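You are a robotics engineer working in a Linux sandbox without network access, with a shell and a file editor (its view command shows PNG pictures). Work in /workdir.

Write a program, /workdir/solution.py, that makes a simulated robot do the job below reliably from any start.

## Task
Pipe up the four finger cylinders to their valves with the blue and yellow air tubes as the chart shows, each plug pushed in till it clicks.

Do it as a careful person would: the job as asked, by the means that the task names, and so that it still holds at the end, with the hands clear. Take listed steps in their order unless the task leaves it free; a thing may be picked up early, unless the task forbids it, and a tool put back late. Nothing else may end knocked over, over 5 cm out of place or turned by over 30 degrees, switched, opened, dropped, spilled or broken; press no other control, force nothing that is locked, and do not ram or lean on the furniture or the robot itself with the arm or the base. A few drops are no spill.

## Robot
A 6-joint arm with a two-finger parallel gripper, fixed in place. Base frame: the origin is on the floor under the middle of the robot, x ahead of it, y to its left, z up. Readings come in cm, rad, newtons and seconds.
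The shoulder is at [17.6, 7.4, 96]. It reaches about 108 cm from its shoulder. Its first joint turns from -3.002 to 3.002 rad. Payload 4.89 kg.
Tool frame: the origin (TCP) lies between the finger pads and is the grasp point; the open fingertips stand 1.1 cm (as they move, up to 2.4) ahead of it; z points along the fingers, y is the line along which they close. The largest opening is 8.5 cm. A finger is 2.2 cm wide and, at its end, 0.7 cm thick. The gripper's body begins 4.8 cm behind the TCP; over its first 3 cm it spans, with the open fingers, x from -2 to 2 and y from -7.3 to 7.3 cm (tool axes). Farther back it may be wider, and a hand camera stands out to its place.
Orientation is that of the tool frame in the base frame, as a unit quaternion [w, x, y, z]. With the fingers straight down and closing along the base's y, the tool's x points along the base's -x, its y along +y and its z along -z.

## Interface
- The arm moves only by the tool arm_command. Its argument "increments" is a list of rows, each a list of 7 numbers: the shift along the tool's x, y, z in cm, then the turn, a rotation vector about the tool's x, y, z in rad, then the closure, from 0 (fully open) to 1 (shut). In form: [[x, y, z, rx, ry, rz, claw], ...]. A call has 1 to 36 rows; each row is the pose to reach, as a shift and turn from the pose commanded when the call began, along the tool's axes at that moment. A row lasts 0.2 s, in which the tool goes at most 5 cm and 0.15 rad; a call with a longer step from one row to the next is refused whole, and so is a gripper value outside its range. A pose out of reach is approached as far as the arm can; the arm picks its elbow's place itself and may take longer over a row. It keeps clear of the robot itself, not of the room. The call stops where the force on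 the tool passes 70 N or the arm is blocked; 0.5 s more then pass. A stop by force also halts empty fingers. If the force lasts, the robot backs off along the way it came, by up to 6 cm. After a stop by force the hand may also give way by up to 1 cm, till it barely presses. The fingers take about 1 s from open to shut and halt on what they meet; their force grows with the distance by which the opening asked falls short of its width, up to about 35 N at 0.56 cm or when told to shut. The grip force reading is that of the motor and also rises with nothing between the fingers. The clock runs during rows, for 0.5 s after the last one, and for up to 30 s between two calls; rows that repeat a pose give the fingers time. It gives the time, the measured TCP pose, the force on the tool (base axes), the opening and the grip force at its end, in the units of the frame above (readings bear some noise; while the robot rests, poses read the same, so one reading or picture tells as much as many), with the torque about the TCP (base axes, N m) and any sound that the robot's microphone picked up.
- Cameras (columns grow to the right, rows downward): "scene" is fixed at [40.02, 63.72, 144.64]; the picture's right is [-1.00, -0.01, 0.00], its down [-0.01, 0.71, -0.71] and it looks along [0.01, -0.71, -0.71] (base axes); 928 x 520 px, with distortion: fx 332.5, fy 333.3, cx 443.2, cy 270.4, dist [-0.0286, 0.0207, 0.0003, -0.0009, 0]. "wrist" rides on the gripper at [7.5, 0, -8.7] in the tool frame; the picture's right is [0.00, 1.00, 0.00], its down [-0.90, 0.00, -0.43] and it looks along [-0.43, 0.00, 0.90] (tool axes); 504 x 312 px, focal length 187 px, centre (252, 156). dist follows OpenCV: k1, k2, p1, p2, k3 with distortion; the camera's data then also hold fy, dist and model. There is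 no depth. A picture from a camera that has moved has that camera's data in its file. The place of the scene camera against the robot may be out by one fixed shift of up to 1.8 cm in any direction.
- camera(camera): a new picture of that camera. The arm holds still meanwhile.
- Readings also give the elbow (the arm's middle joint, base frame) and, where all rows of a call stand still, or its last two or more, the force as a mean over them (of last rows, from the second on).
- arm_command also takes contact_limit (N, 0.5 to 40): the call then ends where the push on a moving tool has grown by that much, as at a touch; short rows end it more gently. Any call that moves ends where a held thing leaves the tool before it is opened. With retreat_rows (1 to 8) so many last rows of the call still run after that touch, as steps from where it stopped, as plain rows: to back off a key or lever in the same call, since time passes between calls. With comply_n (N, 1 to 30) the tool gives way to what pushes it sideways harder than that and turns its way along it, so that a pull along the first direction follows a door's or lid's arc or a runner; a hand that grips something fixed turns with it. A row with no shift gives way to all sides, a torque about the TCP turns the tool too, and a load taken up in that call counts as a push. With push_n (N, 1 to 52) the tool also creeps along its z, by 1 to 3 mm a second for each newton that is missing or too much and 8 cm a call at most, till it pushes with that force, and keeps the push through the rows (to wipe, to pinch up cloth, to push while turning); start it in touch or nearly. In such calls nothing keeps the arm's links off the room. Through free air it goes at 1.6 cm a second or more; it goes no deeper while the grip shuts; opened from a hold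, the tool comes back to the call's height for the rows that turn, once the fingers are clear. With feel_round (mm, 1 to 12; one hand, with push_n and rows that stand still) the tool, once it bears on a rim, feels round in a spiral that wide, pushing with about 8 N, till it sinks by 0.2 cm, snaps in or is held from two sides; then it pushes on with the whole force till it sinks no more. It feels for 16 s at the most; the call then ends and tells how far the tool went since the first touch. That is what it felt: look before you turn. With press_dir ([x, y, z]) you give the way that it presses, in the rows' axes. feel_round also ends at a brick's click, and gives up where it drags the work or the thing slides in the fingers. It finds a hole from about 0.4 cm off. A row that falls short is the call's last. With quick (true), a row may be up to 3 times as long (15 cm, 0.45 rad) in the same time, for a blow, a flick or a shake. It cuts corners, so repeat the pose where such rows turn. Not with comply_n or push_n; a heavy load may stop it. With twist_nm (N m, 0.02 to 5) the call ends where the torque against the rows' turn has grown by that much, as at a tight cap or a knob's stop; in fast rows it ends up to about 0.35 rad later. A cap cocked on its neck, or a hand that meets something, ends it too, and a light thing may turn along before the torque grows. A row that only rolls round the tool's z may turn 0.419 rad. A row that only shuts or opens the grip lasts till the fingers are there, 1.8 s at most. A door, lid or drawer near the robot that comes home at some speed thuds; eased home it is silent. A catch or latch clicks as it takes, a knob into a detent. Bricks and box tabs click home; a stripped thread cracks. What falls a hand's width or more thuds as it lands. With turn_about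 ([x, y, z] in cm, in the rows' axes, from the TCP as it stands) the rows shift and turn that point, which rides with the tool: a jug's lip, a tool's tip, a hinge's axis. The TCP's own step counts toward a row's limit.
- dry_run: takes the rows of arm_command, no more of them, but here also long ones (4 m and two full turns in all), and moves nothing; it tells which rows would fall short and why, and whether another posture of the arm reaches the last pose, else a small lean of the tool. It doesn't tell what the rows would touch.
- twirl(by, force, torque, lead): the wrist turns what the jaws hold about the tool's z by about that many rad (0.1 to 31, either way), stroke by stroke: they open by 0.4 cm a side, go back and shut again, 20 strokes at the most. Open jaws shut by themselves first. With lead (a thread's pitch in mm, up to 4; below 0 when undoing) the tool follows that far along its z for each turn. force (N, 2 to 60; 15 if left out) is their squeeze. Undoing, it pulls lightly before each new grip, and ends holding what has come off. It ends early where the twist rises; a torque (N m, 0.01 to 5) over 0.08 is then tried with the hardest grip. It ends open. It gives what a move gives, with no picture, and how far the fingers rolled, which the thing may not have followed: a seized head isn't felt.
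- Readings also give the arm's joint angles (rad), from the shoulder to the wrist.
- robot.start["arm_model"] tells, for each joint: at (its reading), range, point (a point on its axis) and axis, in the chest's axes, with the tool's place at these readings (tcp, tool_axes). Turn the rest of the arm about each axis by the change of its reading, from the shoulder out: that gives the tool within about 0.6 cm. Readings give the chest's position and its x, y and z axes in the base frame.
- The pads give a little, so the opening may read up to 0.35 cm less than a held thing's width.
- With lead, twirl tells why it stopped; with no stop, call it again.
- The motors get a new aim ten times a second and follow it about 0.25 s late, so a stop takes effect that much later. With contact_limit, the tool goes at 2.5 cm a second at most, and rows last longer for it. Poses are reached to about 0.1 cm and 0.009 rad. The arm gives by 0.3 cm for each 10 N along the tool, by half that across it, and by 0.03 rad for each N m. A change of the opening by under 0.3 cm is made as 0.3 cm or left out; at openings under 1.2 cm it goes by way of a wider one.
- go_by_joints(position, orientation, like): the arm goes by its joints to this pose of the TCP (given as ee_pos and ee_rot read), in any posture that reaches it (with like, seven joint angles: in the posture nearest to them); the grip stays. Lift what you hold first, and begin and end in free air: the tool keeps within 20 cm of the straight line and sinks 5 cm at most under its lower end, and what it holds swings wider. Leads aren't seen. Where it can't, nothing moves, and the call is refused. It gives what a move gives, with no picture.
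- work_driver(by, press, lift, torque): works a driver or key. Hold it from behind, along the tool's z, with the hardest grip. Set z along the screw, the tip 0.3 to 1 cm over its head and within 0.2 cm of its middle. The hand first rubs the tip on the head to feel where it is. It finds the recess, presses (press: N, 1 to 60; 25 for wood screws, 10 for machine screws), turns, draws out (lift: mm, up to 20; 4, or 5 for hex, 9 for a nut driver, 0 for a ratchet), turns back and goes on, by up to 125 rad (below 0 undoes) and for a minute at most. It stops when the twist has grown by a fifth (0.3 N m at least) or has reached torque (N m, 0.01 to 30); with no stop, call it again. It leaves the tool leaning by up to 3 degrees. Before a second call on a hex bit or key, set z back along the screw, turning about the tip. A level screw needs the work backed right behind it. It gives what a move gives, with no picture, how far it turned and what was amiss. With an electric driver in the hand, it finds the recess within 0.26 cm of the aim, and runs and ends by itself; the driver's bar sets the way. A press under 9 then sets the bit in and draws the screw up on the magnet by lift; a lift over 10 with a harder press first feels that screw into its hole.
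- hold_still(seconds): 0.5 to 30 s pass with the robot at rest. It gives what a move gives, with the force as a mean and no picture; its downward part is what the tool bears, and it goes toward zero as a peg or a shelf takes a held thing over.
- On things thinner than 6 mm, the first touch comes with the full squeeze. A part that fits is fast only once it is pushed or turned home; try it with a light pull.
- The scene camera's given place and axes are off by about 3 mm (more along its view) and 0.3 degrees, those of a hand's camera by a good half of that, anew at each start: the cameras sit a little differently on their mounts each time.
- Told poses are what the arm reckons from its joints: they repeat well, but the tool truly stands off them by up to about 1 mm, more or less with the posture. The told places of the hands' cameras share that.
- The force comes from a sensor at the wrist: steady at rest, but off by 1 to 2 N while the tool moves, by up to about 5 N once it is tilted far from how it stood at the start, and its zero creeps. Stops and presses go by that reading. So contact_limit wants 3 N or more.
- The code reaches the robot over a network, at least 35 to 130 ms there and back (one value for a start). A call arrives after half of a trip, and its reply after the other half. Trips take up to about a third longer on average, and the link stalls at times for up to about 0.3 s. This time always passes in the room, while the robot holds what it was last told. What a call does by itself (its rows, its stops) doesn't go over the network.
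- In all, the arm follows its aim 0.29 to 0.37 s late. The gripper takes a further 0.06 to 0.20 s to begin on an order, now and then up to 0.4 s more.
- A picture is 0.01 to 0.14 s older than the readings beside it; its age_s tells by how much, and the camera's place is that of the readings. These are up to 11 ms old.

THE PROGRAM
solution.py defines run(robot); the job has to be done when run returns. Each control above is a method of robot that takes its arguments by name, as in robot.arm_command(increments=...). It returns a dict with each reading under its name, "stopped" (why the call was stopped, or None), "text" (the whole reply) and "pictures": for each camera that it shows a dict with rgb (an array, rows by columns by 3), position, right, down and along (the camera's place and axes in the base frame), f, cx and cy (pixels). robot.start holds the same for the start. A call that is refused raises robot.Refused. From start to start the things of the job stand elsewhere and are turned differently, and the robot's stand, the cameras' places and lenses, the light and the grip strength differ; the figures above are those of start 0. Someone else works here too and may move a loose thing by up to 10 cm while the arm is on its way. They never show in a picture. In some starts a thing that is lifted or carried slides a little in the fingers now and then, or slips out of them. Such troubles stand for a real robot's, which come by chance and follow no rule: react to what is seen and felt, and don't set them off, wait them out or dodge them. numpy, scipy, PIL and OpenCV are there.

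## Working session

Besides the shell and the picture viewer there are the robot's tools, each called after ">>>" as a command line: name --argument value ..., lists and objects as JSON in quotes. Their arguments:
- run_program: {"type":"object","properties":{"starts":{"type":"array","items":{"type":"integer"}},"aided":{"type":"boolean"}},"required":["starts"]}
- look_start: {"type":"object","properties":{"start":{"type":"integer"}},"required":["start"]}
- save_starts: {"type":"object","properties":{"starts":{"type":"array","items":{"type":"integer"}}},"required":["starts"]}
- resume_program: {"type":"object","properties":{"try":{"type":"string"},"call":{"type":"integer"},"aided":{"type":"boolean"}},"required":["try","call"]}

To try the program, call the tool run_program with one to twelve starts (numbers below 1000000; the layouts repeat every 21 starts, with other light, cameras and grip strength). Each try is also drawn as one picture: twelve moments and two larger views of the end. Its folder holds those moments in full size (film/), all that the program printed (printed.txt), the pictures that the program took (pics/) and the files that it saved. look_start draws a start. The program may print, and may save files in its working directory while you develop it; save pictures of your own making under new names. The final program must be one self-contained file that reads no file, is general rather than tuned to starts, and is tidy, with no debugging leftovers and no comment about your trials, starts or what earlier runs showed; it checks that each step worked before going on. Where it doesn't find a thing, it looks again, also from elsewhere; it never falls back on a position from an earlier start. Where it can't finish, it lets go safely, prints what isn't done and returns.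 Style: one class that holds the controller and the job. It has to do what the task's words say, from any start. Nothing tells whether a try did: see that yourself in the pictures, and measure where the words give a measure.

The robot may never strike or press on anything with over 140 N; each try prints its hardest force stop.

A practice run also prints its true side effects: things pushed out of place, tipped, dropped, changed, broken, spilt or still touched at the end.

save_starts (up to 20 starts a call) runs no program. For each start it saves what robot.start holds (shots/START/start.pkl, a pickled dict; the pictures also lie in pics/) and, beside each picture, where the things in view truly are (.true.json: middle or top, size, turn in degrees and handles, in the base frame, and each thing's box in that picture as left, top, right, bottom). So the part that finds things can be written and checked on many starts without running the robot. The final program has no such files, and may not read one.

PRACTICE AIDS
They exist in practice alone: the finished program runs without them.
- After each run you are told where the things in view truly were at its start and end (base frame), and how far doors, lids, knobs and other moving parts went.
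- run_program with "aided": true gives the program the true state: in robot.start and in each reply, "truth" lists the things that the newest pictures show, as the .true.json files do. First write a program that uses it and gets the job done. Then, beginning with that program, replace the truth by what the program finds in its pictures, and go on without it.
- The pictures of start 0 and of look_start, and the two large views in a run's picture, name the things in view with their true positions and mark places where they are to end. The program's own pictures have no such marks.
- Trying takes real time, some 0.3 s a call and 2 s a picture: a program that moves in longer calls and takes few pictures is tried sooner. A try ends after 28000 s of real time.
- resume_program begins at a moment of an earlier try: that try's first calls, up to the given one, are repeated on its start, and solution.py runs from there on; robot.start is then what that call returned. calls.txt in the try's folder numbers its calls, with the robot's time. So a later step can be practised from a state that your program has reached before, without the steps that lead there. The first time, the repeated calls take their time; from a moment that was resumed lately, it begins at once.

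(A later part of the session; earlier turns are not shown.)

```bash
cd /workdir && cat src/c_see.py
```

```text
    # ------------------------------------------------------------------ pictures

    def make_view(self, picture, opening):
        """A hand picture with its colour maps and the part that the hand leaves free."""
        rgb = picture["rgb"].astype(np.float32)
        view = SimpleNamespace(rgb=rgb, focal=picture["f"], told_position=np.array(picture["position"], float),
                               told_axes=np.array([picture[k] for k in ("right", "down", "along")], float),
                               centre=np.array([picture["cx"], picture["cy"]]) - 0.5)
        self.mount(view)
        hidden = np.zeros(rgb.shape[:2], np.uint8)
        for start, end, thick, wide in hand_bars(opening):
            corners = np.array([(x, y + thick * np.cos(a), z + thick * np.sin(a)) for x in (-wide, wide)
                                for y, z in (start, end) for a in np.arange(8) * np.pi / 4])
            local = (corners - CAMERA_PLACE) @ CAMERA_AXES.T
            pixels = view.centre + view.focal * local[:, :2] / np.maximum(local[:, 2:], 0.5)
            cv2.fillConvexPoly(hidden, cv2.convexHull(np.round(pixels).astype(np.int32)), 1)
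        view.free = (1 - cv2.dilate(hidden, np.ones((5, 5), np.uint8))).astype(np.float32)
        red, green, blue = rgb.transpose(2, 0, 1)
        view.grey = rgb.mean(axis=2)
        light = rgb.max(axis=2) + 0.1 * np.median(view.grey[view.free > 0]) + 3.0
        view.green = (green - red) / light
        coolness, warmth = (blue - 0.5 * (red + green)) / light, (red - blue) / light
        usual = np.median(warmth[view.free > 0])
        ground = cv2.medianBlur((255 * ramp(warmth, -0.5, 1.0)).astype(np.uint8), 51) / 170.0 - 0.5
        view.colour = {"blue": ramp(coolness + 0.4 * usual, 0.05, 0.3).astype(np.float32),
                       "yellow": ramp(warmth - np.maximum(ground, usual), 0.12, 0.42).astype(np.float32)}
        view.warm = ramp(warmth - usual, 0.12, 0.42).astype(np.float32)
        return view

    def mount(self, view, error=None):
        """Place a view's camera, allowing for how it sits on its mount."""
        error = self.mount_error if error is None else error
        view.position = view.told_position + error[:3] @ view.told_axes
        view.axes = turn(error[3:]) @ view.told_axes

    def from_plate(self, points):
        return self.plate_origin + np.asarray(points, float) @ self.plate_axes.T

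    def to_plate(self, points):
        return (np.asarray(points, float) - self.plate_origin) @ self.plate_axes

    def set_plate(self, x, y, z, yaw):
        self.plate_origin, self.plate_axes = np.array([x, y, z]), turn(UP * yaw)

    # ------------------------------------------------------------------ the plate and the chart

    def find_plate(self, view):
        """Match the plate's pattern of light, dark and table green; tell how well it fits."""
        spots, shades = [], []
        for x, y in product(np.arange(-16.25, 16.5, 0.65), np.arange(-16.9, 17.0, 0.65)):
            over = [b for b in BLOCKS if b[0] <= x <= b[1] and abs(y - b[2]) <= b[3]]
            top = max(over, key=lambda block: block[4])
            if top[5] is not None:
                spots.append((x, y, top[4]))
                shades.append(top[5])
        spots, shades = np.array(spots), np.array(shades) - np.mean(shades)
        along = np.linspace(-16.0, 16.0, 17)
        rim = np.array([p for t in along for p in ((-17.0, t, 0.4), (t, 17.5, 0.4), (t, -17.5, 0.4))])
        outward = np.tile([(-1.5, 0.0, 0.0), (0.0, 1.5, 0.0), (0.0, -1.5, 0.0)], (len(along), 1))

        def scores(places, yaw, blur, stride):
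            def read(image, points):
                pixels = project(view, places[:, None] + points @ turn(UP * yaw).T)[0]
                return sample(image, pixels), sample(view.free, pixels)
            grey, free = read(cv2.GaussianBlur(np.log(view.grey + 8.0), (0, 0), blur), spots[::stride])
            grey = (grey - (grey * free).sum(1, keepdims=True) / (free.sum(1, keepdims=True) + 1e-6)) * free
            match = grey @ shades[::stride] / (np.linalg.norm(grey, axis=1) * np.linalg.norm(shades[::stride]) + 1e-6)
            outer, outer_free = read(view.green, rim + outward)
            inner, inner_free = read(view.green, rim - outward)
            return match + 0.5 * (np.clip((outer - inner) / 0.1, -1.0, 1.0) * outer_free * inner_free).mean(1)

        middle = on_level(view, view.centre - (0.0, 30.0), TABLE)
        best, yaws = np.array([middle[0], middle[1], TABLE]), (-0.2, -0.1, 0.0, 0.1, 0.2)
        for span, step, blur, stride in ((30.0, 1.2, 2.0, 7), (1.5, 0.3, 0.7, 1), (0.4, 0.1, 0.5, 1)):
            shifts = np.arange(-span, span + 1e-6, step)
            places = best + np.array([(x, y, 0.0) for x in shifts for y in shifts])
            table = np.array([scores(places, yaw, blur, stride) for yaw in yaws])
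            row, column = np.unravel_index(table.argmax(), table.shape)
            best, yaw = places[column], yaws[row]
            yaws = yaw + (yaws[1] - yaws[0]) * np.linspace(-0.6, 0.6, 7)
        self.set_plate(*best, yaw)
        return table.max()

    def find_mouth(self, view, port, span):
        """The pixel place of a port's dark mouth near where it is expected, or None."""
        circle = np.array([heading(a) for a in np.arange(16) * np.pi / 8])
        if sample(view.free, project(view, port + 1.2 * circle)[0]).min() < 0.99:
            return None
        middle = port
        for reach in (span, span / 6):
            shifts = np.linspace(-reach, reach, 13)
            places = middle + np.array([(x, y, 0.0) for x in shifts for y in shifts])
            hole, ring = (np.log(sample(view.grey, project(view, places[:, None] + radius * circle)[0]) + 10.0)
                          for radius in (0.2, 0.52))
            step = ring - hole
            score = step.mean(1) - 0.7 * step.std(1) - 0.7 * hole.std(1)
            middle = places[score.argmax()]
        return project(view, middle)[0] if score.max() > 0.15 else None

    def calibrate(self, views):
        """Fit the plate's place and the camera's seat to the ports seen; tell their count and misfit."""
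        spread = np.array([0.25, 0.25, 0.25, 0.005, 0.005, 0.005])
        yaw = np.arctan2(self.plate_axes[1, 0], self.plate_axes[0, 0])
        state = np.concatenate([self.plate_origin, [yaw], self.mount_error])

        def misfit(values):
            self.set_plate(*values[:4])
            for view in views:
                self.mount(view, values[4:])
            errors = [project(view, self.from_plate(ports))[0] - pixels for view, ports, pixels in sights]
            return np.concatenate([np.concatenate(errors).ravel() / 0.5, values[4:] / spread,
                                   [(values[2] - TABLE) / 0.1]])

        for span in (0.6, 0.3):
            sights = []
            for view in views:
                found = [(port, self.find_mouth(view, self.from_plate(port), span)) for port in PORTS.values()]
                found = [pair for pair in found if pair[1] is not None]
                if found:
                    sights.append((view, *map(np.array, zip(*found))))
            if not sights:
                return 0, np.inf
            state = least_squares(misfit, state, loss="soft_l1", x_scale="jac").x
            errors = misfit(state)[:-7] * 0.5
        self.mount_error = state[4:]
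        return len(errors) // 2, np.median(np.abs(errors))

    @staticmethod
    def chart_frame(x, y, yaw):
        """The chart's lower left corner and its axes: to the right, up its face, and out of its back."""
        right = heading(yaw - np.pi / 2)
        rising = heading(yaw) * np.cos(CHART_SLOPE) + UP * np.sin(CHART_SLOPE)
        corner = np.array([x, y, TABLE + 0.1]) - right * CHART_SIZE[0] / 2
        return corner, np.array([right, rising, np.cross(rising, right)])

    def find_chart(self, view):
        """Find the chart by its blue dots and its lower edge; tell how well it fits."""
        marks = np.vstack([CHART_VALVES, CHART_CYLINDERS, [(29.5, 10.4)]])
        edge = np.column_stack([np.linspace(1.5, CHART_SIZE[0] - 1.5, 14), np.zeros(14)])
        beside = np.vstack([marks + (1.6, 0.0), marks - (1.6, 0.0)])
        best, yaws = self.from_plate([27.0, 0.0, 0.0])[:2], np.arange(-0.36, 0.37, 0.04)
        for span, step, blur in (((11.0, 24.0), 0.7, 1.2), ((0.9, 0.9), 0.15, 0.6)):
            blue = cv2.GaussianBlur(view.colour["blue"] * view.free, (0, 0), blur)
            shifts = np.array(list(product(*(np.arange(-s, s + 1e-6, step) for s in span))))
            table = []
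            for yaw in yaws:
                corner, axes = self.chart_frame(*best, yaw)
                corners = corner + np.column_stack([shifts, np.zeros(len(shifts))])

                def read(image, spots):
                    return sample(image, project(view, corners[:, None] + spots @ axes[:2])[0])
                border = np.clip((read(view.green, edge - (0.0, 1.0)) - read(view.green, edge + (0.0, 1.0))) / 0.1, -1, 1)
                table.append(read(blue, marks).mean(1) - read(blue, beside).mean(1) + 0.3 * border.mean(1))
            row, column = np.unravel_index(np.argmax(table), np.shape(table))
            best, yaw = best + shifts[column], yaws[row]
            yaws = yaw + np.linspace(-0.04, 0.04, 9)
        self.chart_corner, self.chart_axes = self.chart_frame(*best, yaw)
        return np.max(table)

    def read_chart(self, view):
        """Which cylinder each valve's line leads to, and by how much that reading beats the next."""
        steps = np.linspace(0.12, 0.88, 30)[:, None]
        blue = cv2.dilate(view.colour["blue"], np.ones((1, 2), np.uint8))
        ink = np.zeros((4, 4))
        for i, j in product(range(4), range(4)):
            line = CHART_VALVES[i] + steps * (CHART_CYLINDERS[j] - CHART_VALVES[i])
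            ink[i, j] = sample(blue, project(view, self.chart_corner + line @ self.chart_axes[:2])[0]).mean()
        ranked = sorted(permutations(range(4)), key=lambda order: -ink[range(4), order].sum())
        totals = [ink[range(4), order].sum() for order in ranked[:2]]
        return {"1234"[i]: "ABCD"[j] for i, j in enumerate(ranked[0])}, (totals[0] - totals[1]) / (totals[0] + 1e-6)

    # ------------------------------------------------------------------ plugs and tubes

    def situate(self, view):
        """Add how far each pixel's ray runs free, and how each pixel votes for a tube or a barrel."""
        pixels = np.stack(np.indices(view.free.shape)[::-1], -1)
        directions = rays(view, pixels)
        start, local = self.to_plate(view.position), directions @ self.plate_axes + 1e-9
        normal = self.chart_axes[2]
        run = (self.chart_corner - view.position) @ normal / (directions @ normal + 1e-9)
        spots = (view.position + run[..., None] * directions - self.chart_corner) @ self.chart_axes[:2].T
        on_chart = (run > 0.0) & (spots > 0.0).all(axis=-1) & (spots < CHART_SIZE).all(axis=-1)
        view.range = np.where(on_chart, run, 500.0).astype(np.float32)
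        lookalike = on_chart & (spots[..., 0] < CHART_DRAWING)
        for low, high, middle, half, top, shade in self.blocks():
            bounds = np.array([(low, middle - half, 0.0), (high, middle + half, top)])
            corners = np.clip(project(view, self.from_plate(list(product(*bounds.T))))[0], 0, 2000).astype(int)
            box = slice(corners[:, 1].min(), corners[:, 1].max() + 2), slice(corners[:, 0].min(), corners[:, 0].max() + 2)
            runs = (bounds - start)[:, None, None] / local[box]
            enters, leaves = runs.min(axis=0).max(axis=-1), runs.max(axis=0).min(axis=-1)
            hit = (0.0 < enters) & (enters < np.minimum(leaves, view.range[box]))
            view.range[box][hit], lookalike[box][hit] = enters[hit], shade is None
        view.range = cv2.erode(view.range * view.free, np.ones((2, 2), np.uint8))
        broad = cv2.morphologyEx(view.warm, cv2.MORPH_OPEN, cv2.getStructuringElement(cv2.MORPH_ELLIPSE, (21, 21)))
        doubtful = {"blue": lookalike, "yellow": lookalike | (cv2.dilate(broad, np.ones((9, 9), np.uint8)) > 0.3)}
        red, green, blue = cv2.GaussianBlur(view.rgb, (0, 0), 0.7).transpose(2, 0, 1) + 0.25 * np.median(view.grey) + 5.0
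        tint = np.log((0.7 * red + 0.3 * green) / blue).astype(np.float32)
        thin = {"blue": self.thin_lines(-tint), "yellow": self.thin_lines(tint)}
        view.votes, view.sure = {}, {}
        for name, other in permutations(thin):
            view.sure[name] = np.where(doubtful[name], 0.0, view.colour[name]).astype(np.float32) * view.free
            view.votes[name] = thin[name] * ~doubtful[name] - 1.5 * (1.0 - thin[name]) * (1.0 - thin[other])
        view.votes["yellow"] *= 1.0 - broad
        return view

    @staticmethod
    def thin_lines(image):
        """The crests of the thin lines that stand out from what is round them, from 0 to 1."""
        ground = cv2.medianBlur((255 * ramp(image, -1.25, 1.25)).astype(np.uint8), 25) / 102.0 - 1.25
        opened = cv2.morphologyEx(image, cv2.MORPH_OPEN, cv2.getStructuringElement(cv2.MORPH_ELLIPSE, (13, 13)))
        height = np.maximum(image - np.maximum(opened, ground - 0.05), 0.0).astype(np.float32)
        return ramp(height, 0.06, 0.2) * ramp(height / (cv2.dilate(height, np.ones((5, 5))) + 1e-3), 0.3, 0.85)

    @staticmethod
    def sees(view, points, sunk=0.4):
        """The pixel places of points, and whether they lie no deeper than this behind anything fixed."""
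        pixels = project(view, points)[0]
        return pixels, sample(view.range, pixels) > np.linalg.norm(points - view.position, axis=-1) - sunk

    @staticmethod
    def barrel_spots(view, colour):
        """Pixel places where a colour is as broad as a plug's barrel."""
        pixels = np.stack(np.indices(view.free.shape)[::-1], -1)[::4, ::4]
        depth = project(view, on_level(view, pixels, TABLE + 2.0))[1]
        radius = cv2.resize(np.clip(0.62 * view.focal / depth, 1.5, 9.0), view.free.shape[::-1])
        sizes = np.array([1.5, 2.2, 3.2, 4.5, 6.3, 9.0])
        response = np.zeros(view.free.shape)
        for k, size in enumerate(sizes):
            grid = np.arange(-10, 11)
            disc = ramp(size - np.hypot(*np.meshgrid(grid, grid)), -0.5, 0.5)
            weight = np.interp(radius, sizes, np.arange(len(sizes)) == k)
            response += weight * cv2.filter2D(view.sure[colour], -1, disc / disc.sum())
        response = cv2.GaussianBlur(response, (0, 0), 1.2)
        peaks = (response == ndimage.maximum_filter(response, 5)) & (response > 0.5)
        return np.argwhere(peaks)[:, ::-1]

    def barrel_support(self, views, colour, points, sunk=0.4):
        """How well barrel-sized discs round these points are filled with a colour in the views that see them."""
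        ring = np.array([radius * heading(a) for radius in (0.2, 0.5) for a in np.arange(8) * np.pi / 4])
        filled, counted = [], []
        for view in views:
            pixels, visible = self.sees(view, points[:, None] + ring @ view.axes, sunk)
< truncated lines 243-252 >
... - 0.7 * axis)[1]
            distance = np.linalg.norm(middle - view.position)
            if visible[0] and distance < SIGHT:
                spine = project(view, middle + np.outer((-3.6, 2.0), axis))[0]
                near = cv2.line(np.zeros(view.free.shape, np.uint8), *np.clip(spine, -999, 999).astype(int), 1,
                                int(3.0 * view.focal / project(view, middle)[1].clip(6.0)))
                rows, columns = np.nonzero(near & (view.range > distance - 1.5))
                if len(rows) > 2500:
                    rows, columns = (values[(rows + columns) % 2 == 0] for values in (rows, columns))
                directions = rays(view, np.column_stack([columns, rows]))
                feet = view.position - middle - (directions @ (view.position - middle))[:, None] * directions
                parts.append(dict(directions=directions, feet=feet, moments=np.cross(feet, directions),
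                                  blur=np.full(len(rows), 1.1 * project(view, middle)[1] / view.focal),
                                  blue=view.colour["blue"][rows, columns], warm=view.colour["yellow"][rows, columns],
                                  view=np.full(len(rows), index)))
        if not parts:
            return None
        patch = SimpleNamespace(**{key: np.concatenate([part[key] for part in parts]) for key in parts[0]})
        near = sum(plug_cover(patch, np.zeros((1, 3)), axis[None], 0.45))[0] > 0.08
        for other in others:
            if np.linalg.norm(other.middle - middle) < 7.0:
                near &= sum(plug_cover(patch, other.middle[None] - middle, other.axis[None], patch.blur))[0] < 0.15
        return SimpleNamespace(**{key: values[near].astype(np.float32) for key, values in vars(patch).items()})

    @staticmethod
    def plug_misfit(patch, colour, shifts, axes):
        """What a plug at each of these poses leaves unexplained in a patch, and how much of it it covers."""
        plastic, brass = plug_cover(patch, shifts.astype(np.float32), axes.astype(np.float32), patch.blur)
        if colour == "blue":
            warmth = patch.warm - 0.8 * brass
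            errors = (patch.blue - plastic) * (1.0 - 0.5 * patch.warm), 0.7 * warmth - 0.35 * np.maximum(warmth, 0.0)
            return np.stack(errors, 1), plastic + brass
        return ((patch.warm - plastic - 0.8 * brass) * (1.0 - 0.5 * patch.blue))[:, None], plastic + brass

    def fit_plug(self, views, colour, middle, axis, others=(), steadiness=(0.1, 0.1)):
        """Refine a plug's pose against the views; steadiness holds its place and its direction."""
        steps = np.vstack([np.zeros(5), 0.01 * np.eye(5)])
        for _ in range(2):
            patch = self.plug_patch(views, middle, axis, others)
            if patch is None or len(patch.view) < 20:
                return None
            sideways = frame(axis, np.roll(axis, 1) + (0.3, -0.5, 0.1))[:, :2].T

            def misfit(values):
                errors = self.plug_misfit(patch, colour, values[:, :3], unit(axis + values[:, 3:] @ sideways))[0]
                return np.hstack([errors.reshape(len(values), -1), values * np.repeat(steadiness, (3, 2))])

            def slopes(values):
                errors = misfit(values + steps)
                return (errors[1:] - errors[0]).T / 0.01

            values = least_squares(lambda values: misfit(values[None])[0], np.zeros(5), slopes,
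                                   x_scale=(1, 1, 1, 0.5, 0.5), max_nfev=12, ftol=1e-3, xtol=1e-3).x
            middle, axis = middle + values[:3], unit(axis + values[3:] @ sideways)
        errors, cover = self.plug_misfit(patch, colour, values[None, :3], axis[None])
        left, whole = (np.bincount(patch.view.astype(int), squares, len(views))
                       for squares in ((errors[0] ** 2).sum(axis=0), cover[0] ** 2))
        fits = 1.0 - (left + 1.0) / (whole + 1.0)
        return SimpleNamespace(colour=colour, port=None, middle=middle, axis=axis, seen=np.count_nonzero(whole > 8.0),
                               fit=fits @ (whole > 8.0) / max(np.count_nonzero(whole > 8.0), 1), last_fit=fits[-1])

    def guess_axes(self, views, colour, barrel):
        """Likely directions of a plug with its barrel here: colour on the parts, none beside them."""
        axes = directions_around(300)
        score = np.zeros(len(axes))
        for view in views:
            aside = unit(np.cross(axes, barrel - view.position))

            def read(name, along, across):
                return sample(view.sure[name], project(view, barrel + along * axes + across * aside)[0])
            if self.sees(view, barrel[None])[1][0]:
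                for along in (-0.6, 0.0, 0.6):
                    score += sum(read(colour, along, s * 0.45) - read(colour, along, s * 1.0) for s in (-1, 1)) / 3
                for along in (-1.6, -2.3, -3.0):
                    score += read(colour, along, 0.0) - sum(read(colour, along, s) for s in (-0.6, 0.6)) / 2
                score += read("yellow", 1.3, 0.0) + read("yellow", 2.1, 0.0) - read(colour, 3.6, 0.0) - read(colour, 4.2, 0.0)
        first = axes[score.argmax()]
        return [first, axes[np.where(axes @ first < 0.5, score, -np.inf).argmax()]]

    def tail_cost(self, views, plug):
        """How badly the views bear out that a tube leaves a plug's back: about 1 if they do, 11 if they show none."""
        last = self.trace(views, plug, 5.6)[-1]
        return (last.costs + 2.0 * np.maximum(last.directions @ plug.axis + 0.2, 0.0)).min()

    def plug_at(self, views, colour, barrel, axes, others):
        """The best plug that the views show with its barrel near here, starting from these directions, or None."""
        def sound(plug):
            if plug is None or plug.seen < 2 or plug.fit < 0.5 or not self.may_hold_plug(plug.middle[None])[0]:
                return False
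            place = plug.middle - 0.85 * plug.axis
            plug.support, plug.tail = self.barrel_support(views, colour, place[None])[0], self.tail_cost(views, plug)
            return plug.support > 0.5 and not any(self.overlap(other, place) for other in others)

        plugs = list(filter(sound, (self.fit_plug(views, colour, barrel + 0.85 * axis, axis, others) for axis in axes)))
        if plugs and all(plug.tail > 4.0 for plug in plugs):
            plugs += filter(sound, [self.fit_plug(views, colour, plugs[0].middle - 1.4 * plugs[0].axis, -plugs[0].axis, others)])
        return max((plug for plug in plugs if plug.tail < 9.5), default=None,
                   key=lambda plug: plug.fit + 0.5 * plug.support - 0.03 * plug.tail)

    def barrel_places(self, views, colour):
        """Points where two views agree on a barrel and the others don't object, with how well they all agree."""
        sights = [(view.position, rays(view, self.barrel_spots(view, colour))) for view in views]
        places = [np.zeros((0, 3))]
        for (one, first), (two, second) in combinations(sights, 2):
            normals = np.cross(first[:, None], second)
            sines = np.linalg.norm(normals, axis=-1)
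            i, j = np.nonzero((sines > 0.1) & (np.abs(normals @ (two - one)) < 0.7 * sines))
            runs = (np.cross(two - one, second[j]) * normals[i, j]).sum(axis=1) / sines[i, j] ** 2
            places.append(one + runs[:, None] * first[i])
        places = np.vstack(places)
        places = places[self.may_hold_plug(places)]
        return [(support, colour, place) for support, place in zip(self.barrel_support(views, colour, places), places)
                if support > 0.55]

    def find_plugs(self, views):
        """The loose plugs that two views or more show."""
        plugs, tried = [], []
        places = self.barrel_places(views, "blue") + self.barrel_places(views, "yellow")
        for _, colour, barrel in sorted(places, key=lambda place: -place[0]):
            if all(np.linalg.norm(barrel - place) > 0.7 for place in tried) and not any(self.overlap(p, barrel) for p in plugs):
                tried.append(barrel)
                plugs += filter(None, [self.plug_at(views, colour, barrel, self.guess_axes(views, colour, barrel), plugs)])
        for k, plug in enumerate(plugs):
            others = plugs[:k] + plugs[k + 1:]
            if any(np.linalg.norm(other.middle - plug.middle) < 4.0 for other in others):
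                barrel = plug.middle - 0.85 * plug.axis
                plugs[k] = self.plug_at(views, plug.colour, barrel, (plug.axis, -plug.axis), others) or plug
        return plugs

    def rest_on_table(self, plug, tolerance):
        """Set a plug that is about on the table exactly on it, and level where it is about level."""
        flat = np.hypot(*plug.axis[:2])
        lowest = min(plug.middle[2] + along * plug.axis[2] - radius * flat for along, radius in (STEM[1:], (0.55, 0.7), BARREL[::2]))
        if abs(lowest - TABLE + 0.1) < 0.35 and self.table_distance(plug.middle[None] - UP * 3.0)[0] < 0.0:
            if abs(plug.axis[2]) < tolerance:
                plug.middle[2], plug.axis = TABLE + PLUG_WIDTH / 2, level(plug.axis)
            else:
                plug.middle[2] += max(TABLE - lowest, 0.0)

    @staticmethod
    def overlap(plug, point):
        along = np.clip((point - plug.middle) @ plug.axis, -1.7, 1.5)
        return np.linalg.norm(point - plug.middle - along * plug.axis) < 1.0

    def may_hold_plug(self, points):
        """Whether a loose plug's middle can be at these points: in free air, off the chart and the filled ports."""
        over_ports = self.from_plate([PORTS[port] + up * UP for port in self.filled for up in (2.0, 3.2, 4.4)] + [-9.0 * UP])
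        return ((self.block_distance(points) > 0.25) & (self.chart_distance(points) > 0.5)
                & (self.table_distance(points) > 0.2) & (np.abs(points[:, 2] - TABLE - 7.0) < 14.0)
                & (cdist(points, over_ports).min(axis=1) > 1.3))

    def tube_evidence(self, views, colour, points):
        """How well the views agree that a tube passes these points, from -1 through 0 for unseen to 1."""
        votes = np.zeros(len(points))
        for view in views:
            pixels, visible = self.sees(view, points)
            votes += visible * sample(view.votes[colour], pixels)
        return np.tanh(votes / 2.5)

    def trace(self, views, plug, length=TUBE_LENGTH):
        """Follow the tube from a plug's back for a length; give the likeliest ways there are at each step."""
        fan = np.array([(0.0, 0.0)] + [bend * heading(2 * np.pi * (k + bend) / count)[:2]
                                       for bend, count in ((0.13, 6), (0.3, 8), (0.55, 10), (0.85, 10)) for k in range(count)])
        steps = [SimpleNamespace(points=(plug.middle - TIP * plug.axis)[None], directions=-plug.axis[None],
                                 costs=np.zeros(1), parents=[0], evidence=np.ones(1))]
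        for _ in range(round(length / TUBE_STEP)):
            last = steps[-1]
            one = unit(np.cross(last.directions, self.random.normal(size=3)))
            turned = unit(last.directions[:, None] + fan @ np.stack([one, np.cross(last.directions, one)], 1)).reshape(-1, 3)
            parents = np.repeat(np.arange(len(one)), len(fan))
            ahead = last.points[parents] + TUBE_STEP * turned
            evidence = self.tube_evidence(views, plug.colour, ahead) if len(steps) > 1 else (turned @ -plug.axis) ** 9
            costs = last.costs[parents] + 1.0 - evidence + np.tile(0.9 * (fan ** 2).sum(axis=1), len(one))
            costs += 3.0 * np.maximum(0.05 - self.table_distance(ahead), 0.0)
            order, kept = np.argsort(costs), []
            for size, spread in ((0.3, 0.5), (0.9, 1.2)):
                cells = np.round(np.column_stack([ahead[order] / size, turned[order] / spread])).astype(int)
                kept = np.union1d(kept, order[np.sort(np.unique(cells @ 37 ** np.arange(6), return_index=True)[1])][:50])
            kept = kept.astype(int)
            inside = -np.minimum(self.block_distance(ahead[kept]), self.chart_distance(ahead[kept]))
            steps.append(SimpleNamespace(points=ahead[kept], directions=turned[kept], parents=parents[kept],
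                                         costs=costs[kept] + 3.0 * np.maximum(inside, 0.0), evidence=evidence[kept]))
        return steps

    @staticmethod
    def retrace(steps, index):
        """The points of the way that ends at this one of the last step, each with its evidence."""
        path = []
        for step in reversed(steps):
            path.append((*step.points[index], step.evidence[index]))
            index = step.parents[index]
        return np.array(path[::-1])

    def join(self, one, two):
        """The best tube of full length that two traces make where they meet: its cost and its points."""
        best = (np.inf,)
        for short in (0, 2, 4, 6, 8, 10, 12, 14):
            for k in range(1, len(one) - short - 1, 2):
                first, second = one[k], two[-1 - k - short]
                costs = (first.costs[:, None] + second.costs + 2.5 * cdist(first.points, second.points)
                         + 5.0 * (1.0 + first.directions @ second.directions.T) + 1.5 * short)
                best = min(best, (costs.min(), k, len(two) - k - short, *np.unravel_index(costs.argmin(), costs.shape)))
        cost, k, rest, i, j = best
        path = np.vstack([self.retrace(one[:k + 1], i), self.retrace(two[:rest], j)[-2::-1]])[:, :3]
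        doubled = np.triu(cdist(path, path) < 0.55, 3).any(axis=1).sum()
        return cost + 2.0 * max(doubled - 2, 0), path

    # ------------------------------------------------------------------ distances

    def blocks(self):
        """The plate's parts and the plugs that are in."""
        return BLOCKS + [(x - 0.7, x + 0.7, y, 0.7, z + 2.75, None) for x, y, z in map(PORTS.get, self.filled)]

    def block_distance(self, points):
        """Distance to the plate's parts and the plugs that are in; below zero inside them."""
        low, high, middle, half, top = np.array([block[:5] for block in self.blocks()]).T
        x, y, z = (c[:, None] for c in self.to_plate(points).T)
        gaps = np.maximum(low - x, x - high), np.abs(y - middle) - half, z - top
        outside = np.sqrt(sum(np.maximum(gap, 0.0) ** 2 for gap in gaps))
        return (outside + np.minimum(np.maximum(np.maximum(gaps[0], gaps[1]), gaps[2]), 0.0)).min(axis=1)

    def hidden_by_plate(self, camera, point):
        line = point + np.arange(1.0, 14.0, 0.4)[:, None] * unit(camera - point)
        return self.block_distance(line).min() < 0.0

    def chart_distance(self, points):
        """Distance to the chart and the stand behind it."""
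        across, rising, behind = ((points - self.chart_corner) @ self.chart_axes.T).T
        gaps = np.stack([np.abs(across - CHART_SIZE[0] / 2) - CHART_SIZE[0] / 2, rising - CHART_SIZE[1], -behind])
        return np.linalg.norm(np.maximum(gaps, 0.0), axis=0) + np.minimum(gaps.max(axis=0), 0.0)
```

```bash
cd /workdir && cat src/d_plan.py
```

```text
    def table_distance(self, points):
        """Distance to the table and to the walls round it."""
        x, y, z = self.to_plate(points).T
        front = np.maximum(TABLE_FRONT - x, 0.0)
        table = np.where(front > 0.0, np.hypot(front, np.maximum(z, 0.0)), z)
        return np.minimum(table, np.minimum(TABLE_BACK - x, TABLE_SIDE - np.abs(y)))

    def clearance(self, position, axes, opening, held=None):
        """How far hand and arm stay from all that is fixed; below zero where the pose can't be taken."""
        arm = posture(position, axes)
        if arm is None:
            return -np.inf
        balls = hand_balls(opening)
        points = position + balls[:, :3] @ axes.T
        radii = balls[:, 3] + 0.5 * ramp(-balls[:, 2], 0.0, 6.0)
        links = np.vstack([np.linspace(arm.wrist, arm.knuckle, 3),
                           np.linspace(arm.knuckle - 12.7 * arm.across, arm.elbow, 8), arm.knuckle - 6.0 * arm.across])
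        points, radii = np.vstack([points, links]), np.append(radii, np.full(len(links), 7.5))
        if held is not None and held.width == PLUG_WIDTH:
            plug = position + (held.middle + np.array([[-1.2], [0.0], [1.6]]) * held.axis) @ axes.T
            points, radii = np.vstack([points, plug]), np.append(radii, (0.5, 0.5, 0.25))
        gaps = np.minimum(self.table_distance(points), self.chart_distance(points) - 2.0) - radii
        low = points[:, 2] - radii < TABLE + 13.0
        return min(gaps.min(), (self.block_distance(points[low]) - radii[low]).min(initial=np.inf))

    def clutter(self, without=None):
        """Points along the tubes and loose plugs, with their radii, but for a stretch that is to be gripped."""
        tubes = np.vstack([np.zeros((0, 3)), *self.strays.values(), *(plug.tube for plug in self.plugs)])
        parts = [np.column_stack([plug.middle + np.array([[-1.3], [-0.7], [0.0], [0.8], [1.6]]) * plug.axis,
                                  (0.7, 0.7, 0.7, 0.3, 0.3)]) for plug in self.plugs if plug.port is None]
        points = np.vstack([np.column_stack([tubes, np.full(len(tubes), 0.2)]), *parts])
        return points if without is None else points[cdist(points[:, :3], without).min(axis=1) > 0.75]

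    def among_arches(self, position, axes, opening):
        """Whether the hand reaches into the room over the plate that the tubes' arches may take."""
        balls = hand_balls(opening)
        gaps = np.abs(self.to_plate(position + balls[:, :3] @ axes.T) - (-2.0, 0.0, 0.0)) - (18.0, 20.0, ARCH_HEIGHT)
        return bool(self.filled) and bool((gaps.max(axis=1) < balls[:, 3]).any())

    @staticmethod
    def brush(position, axes, balls, clutter):
        """How deep, in sum, tubes and loose plugs would reach into the hand."""
        local = (clutter[:, :3] - position) @ axes
        near = (np.abs(local - (2.0, 0.0, -13.0)) < (10.0, 9.0, 19.0)).all(axis=1)
        gaps = (cdist(local[near], balls[:, :3]) - balls[:, 3]).min(axis=1) - clutter[near, 3]
        return float((np.maximum(0.3 - gaps, 0.0) * (clutter[near, 3] / 0.2) ** 1.5).sum())

    # ------------------------------------------------------------------ plans

    def sketch_ways(self, position, axes):
        """Ways to a pose, as corner poses: straight, or up, across and down, rolling either way round."""
        tilt = unit(np.cross(self.axes[:, 2], axes[:, 2])) * angle_between(self.axes[:, 2], axes[:, 2])
        roll = Rotation.from_matrix((turn(tilt) @ self.axes).T @ axes).as_rotvec()[2]
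        start, end = posture(self.position, self.axes, 0.08), posture(position, axes)
        if start is not None and end is not None:
            roll += 2 * np.pi * np.round((end.joints[5] - start.joints[5] - roll) / (2 * np.pi))
        for height, inward in product((0.0, 10.0, 15.0, 20.0, 25.0, 30.0, 36.0), (0.0, 6.0, 13.0)):
            first, last = (p + UP * max(TABLE + height - p[2], 0.0) - inward * level(p - ARM_BASE)
                           for p in (self.position, position))
            if 0.0 < height <= min(self.position[2], position[2]) - TABLE:
                continue
            across = [(first + share * (last - first), turn(share * tilt) @ self.axes @ turn(share * roll * UP))
                      for share in np.linspace(0.0, 1.0, 2 + int(abs(roll) / 0.8))]
            yield [(self.position, self.axes)] + across + [(position, axes)]

    def plan_way(self, position, axes, anchor=None):
        """The way to a pose that is shortest and keeps best off the work, and within a tube's reach of its anchor."""
        def length(corners):
            return np.linalg.norm(np.diff([corner[0] for corner in corners], axis=0), axis=1).sum()

        opening = self.held.width if self.held else self.opening
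        clutter, best = self.clutter(), None
        ends = [self.clearance(*pose, opening, self.held) for pose in ((self.position, self.axes), (position, axes))]
        for corners in sorted(self.sketch_ways(position, axes), key=length):
            way = SimpleNamespace(cost=0.05 * length(corners), poses=[], risks=[])
            if best is not None and way.cost > best.cost:
                break
            for start, end in zip(corners, corners[1:]):
                if np.linalg.norm(end[0] - start[0]) + np.abs(end[1] - start[1]).max() > 1e-3:
                    way.poses += between(start, end, 2.5 if self.opening == 0.0 else 4.0, 0.125)
            for pose in way.poses:
                away = [np.linalg.norm(pose[0] - p) for p in (self.position, position)]
                wanted = min(2.5, *(max(gap, 0.0) + 0.3 * distance for gap, distance in zip(ends, away)))
                gap = self.clearance(*pose, opening, self.held)
                brush = self.brush(*pose, hand_balls(opening) + (0, 0, 0, min(1.5, 0.2 * min(away))), clutter)
                snag = self.among_arches(*pose, opening)
                way.risks.append(snag or brush > 0.0)
                way.cost += 0.1 * brush + 0.3 * snag + 2.0 * max(wanted - gap, 0.0) if gap > 0.4 * wanted - 0.1 else np.inf
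                if anchor is not None:
                    way.cost += max(np.linalg.norm(pose[0] - anchor) - (TUBE_LENGTH - 8.0), 0.0)
                if way.cost >= (np.inf if best is None else best.cost):
                    break
            else:
                best = way
        return best

    def view_poses(self, target, offset, yaw):
        """A few poses that show a place from as near the wished offset and yaw as the hand may come."""
        reach, clutter = np.linalg.norm(offset), self.clutter()
        directions = np.vstack([unit(offset), directions_around(400)[:130]])
        wishes = [(3.0 * angle_between(direction, offset) + 2.0 * (scale - 1.0) + 0.25 * abs(swing), direction, scale, swing)
                  for direction in directions if direction @ offset > 0.6 * reach
                  for scale in (1.0, 1.15, 1.35, 1.7) for swing in (0.0, 0.6, -0.6, 1.2, -1.2, 1.9, -1.9, 2.6, -2.6)]
        balls, found = hand_balls(self.opening) + (0, 0, 0, 1.5), 0
        for _, direction, scale, swing in sorted(wishes, key=lambda wish: wish[0]):
            camera = target + direction * reach * scale
            position, axes = aimed(camera, -direction, yaw + swing, 0.24)
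            if (self.clearance(position, axes, self.opening) > 2.0 and self.brush(position, axes, balls, clutter) == 0.0
                    and not self.hidden_by_plate(camera, target)):
                yield position, axes
                found += 1
                if found == 3:
                    return

    def holding_at(self, point):
        """The tool pose, turned as little as may be, that has the held thing at this point, or None."""
        for swing in np.vstack([np.zeros(3), *(angle * directions_around(20) for angle in (0.3, 0.6, 0.9, 1.3))]):
            axes = turn(swing) @ self.axes
            position = point - axes @ self.held.middle
            if axes[2, 2] < -0.4 and self.clearance(position, axes, self.held.width, self.held) > 2.5:
                return position, axes
        return None

    @staticmethod
    def grip_on(slant, depth, side=1.0, width=PLUG_WIDTH):
        """A plug or tube in the tool frame: slanting from the fingers, and this deep behind the pads' corner."""
        axis = np.array([side * np.sin(slant), 0.0, np.cos(slant)])
        outward = np.array([-side * np.cos(slant), 0.0, np.sin(slant)])
        corners = np.array([(x, 0.0, fingertip(PLUG_WIDTH)) for x in (-1.1, 1.1)])
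        along = (corners @ axis).max() - 0.1 - 0.6 * abs(np.cos(slant))
        if width == TUBE_WIDTH:
            along = corners[(corners @ outward).argmax()] @ axis
        middle = along * axis + ((corners @ outward).max() - depth) * outward
        return SimpleNamespace(middle=middle, axis=axis, width=width, lead=0.0)

    @staticmethod
    def pose_for(held, middle, axis, toward):
        """The tool pose that puts a held plug there, with the fingers pointing toward a side of it."""
        axes = frame(axis, toward) @ frame(held.axis, UP).T
        return middle - axes @ held.middle, axes

    def grips(self, plug, slants, sides=(1.0,), skews=(0.0,)):
        """The ways to grip a plug where it lies, with what each costs."""
        clutter = self.clutter(np.vstack([plug.middle + np.arange(-2.0, 2.1, 0.5)[:, None] * plug.axis, plug.tube[:5]]))
        balls = np.vstack([hand_balls(PICK_OPENING), [(0.0, y, 1.3, 0.9) for y in (-0.7, 0.7)]])
        grips = []
        for slant, side, skew, roll in product(slants, sides, skews, np.radians(np.arange(-180, 180, 12))):
            axis = turn(skew * UP) @ plug.axis
            toward = turn(roll * axis) @ frame(axis, (0.01, 0.0, -1.0))[:, 0]
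            if (axis * np.cos(slant) + toward * np.sin(slant))[2] > -0.4:
                continue
            for depth in (1.0, 0.8, 0.58, 0.45):
                held = self.grip_on(slant, depth, side)
                position, axes = self.pose_for(held, plug.middle, axis, toward)
                gap = min(self.clearance(position, axes, opening) for opening in (PLUG_WIDTH, PICK_OPENING))
                if gap > (0.3 if depth > 0.6 else 0.18) or gap == -np.inf:
                    break
            way_in = [position - back * axes[:, 2] for back in (1.5, 3.0, 5.0)]
            if gap < 0.18 or min(self.clearance(p, axes, PICK_OPENING) for p in way_in) < 0.25:
                continue
            cost = 2.0 * max(0.8 - depth, 0.0) ** 2 + 5.0 * max(0.58 - depth, 0.0) + 0.7 * abs(axes[2, 1]) + 2.0 * abs(skew)
            cost += 0.5 * self.brush(position, axes, balls, clutter) + 0.2 * self.brush(way_in[1], axes, balls, clutter)
            if cost < 4.5 + 0.5 * self.setbacks:
                grips.append(SimpleNamespace(position=position, axes=axes, held=held, cost=cost + self.whim(), plug=plug))
        return grips

    def pinches(self, tube, lead=TIP):
        """The ways to pinch a stretch of tube that begins so far behind its plug, with what each costs."""
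        balls = np.vstack([hand_balls(RELEASE_OPENING), [(0.0, y, 1.3, 0.9) for y in (-0.7, 0.7)]])
        pinches = []
        for k in range(3, len(tube) - 2, 2):
            point, clutter = tube[k], self.clutter(tube[max(k - 4, 0):k + 5])
            lying = point[2] < TABLE + 0.6
            if lying:
                point = np.array([*point[:2], TABLE + 0.5])
            for slant, skew, roll in product(np.radians((30, 45, 65, 90, 115, 135, 150)), (0.0, 0.4, -0.4),
                                             (0.0,) if lying else (0.0, 0.6, -0.6)):
                axis = turn(skew * UP) @ unit((tube[k - 1] - tube[k + 1]) * (1.0, 1.0, not lying))
                toward = turn(roll * axis) @ frame(axis, (0.01, 0.0, -1.0))[:, 0]
                for side in (1.0, -1.0):
                    held = self.grip_on(slant, 0.2 if lying else 0.55, side, TUBE_WIDTH)
                    held.lead = lead + k * TUBE_STEP
                    position, axes = self.pose_for(held, point, axis, toward)
                    if axes[2, 2] < -0.4 and all(self.clearance(position + shift, axes, RELEASE_OPENING) > 0.2
                                                 for shift in (0.0, 2.0 * UP, 2.0 * UP - 4.0 * axes[:, 2])):
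                        cost = 0.5 * self.brush(position, axes, balls, clutter) + 2.0 * abs(skew) + abs(roll) + 0.04 * k
                        cost += 1.0 + axes[2, 2] + self.whim()
                        pinches.append(SimpleNamespace(position=position, axes=axes, held=held, lying=lying, cost=cost))
        return pinches

    def whim(self):
        """A chance cost that grows with the setbacks, so that a plan that failed is not made again and again."""
        return self.random.uniform(0.0, 0.5 * min(self.setbacks, 4))

    def stands(self, held, port, anchor):
        """The ways to stand a held plug in a port with its tube leading away to the anchor, best first."""
        middle = self.from_plate(PORTS[port]) + (TIP - SEAT_DEPTH) * UP
        clutter, stands = self.clutter(), []
        for yaw in np.radians(np.arange(0, 360, 15)):
            position, axes = self.pose_for(held, middle, -UP, heading(yaw))
            places = [position, position + 3.5 * UP, position - 6.0 * axes[:, 2]]
            gap = min(self.clearance(p, axes, RELEASE_OPENING) for p in places)
            pivot = middle - UP
            rocked = [(pivot + swing @ (position + 0.5 * UP - pivot), swing @ axes)
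                      for swing in turn(np.outer((-0.17, 0.17), axes[:, 1]))]
            if gap > 0.1 and min(self.clearance(*pose, PLUG_WIDTH) for pose in rocked) > 0.0:
                cost = 0.15 * sum(self.brush(p, axes, hand_balls(RELEASE_OPENING), clutter) for p in places)
                cost += 0.5 * (1.0 + heading(yaw) @ self.plate_axes[:, :2] @ unit(PORTS[port][:2] * (1.0, 3.0)))
                astride = ramp(heading(yaw) @ level(middle - anchor), -0.1, 0.8)
                cost += astride * (2.0 if self.partner[port] in self.filled else 0.7)
                stands.append(SimpleNamespace(yaw=yaw, cost=cost))
        return sorted(stands, key=lambda stand: stand.cost)

    def plan_plug(self, plug, port):
        """The best grip on a plug from which it can be stood in a port, or None."""
        best = None
        for slant in np.radians((40, 34, 46, 28, 52, 58, 64, 70)):
            awkwardness = 8.0 * (slant - np.radians(40)) ** 2
            grips = self.grips(plug, [slant]) if best is None or awkwardness < best.cost else []
            if grips:
                grip = min(grips, key=lambda grip: grip.cost)
                stands = self.stands(grip.held, port, plug.mate.middle if plug.mate else plug.tube[-1])
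                if stands:
                    grip.cost += stands[0].cost + awkwardness
                    if best is None or grip.cost < best.cost:
                        best = grip
        return best
```

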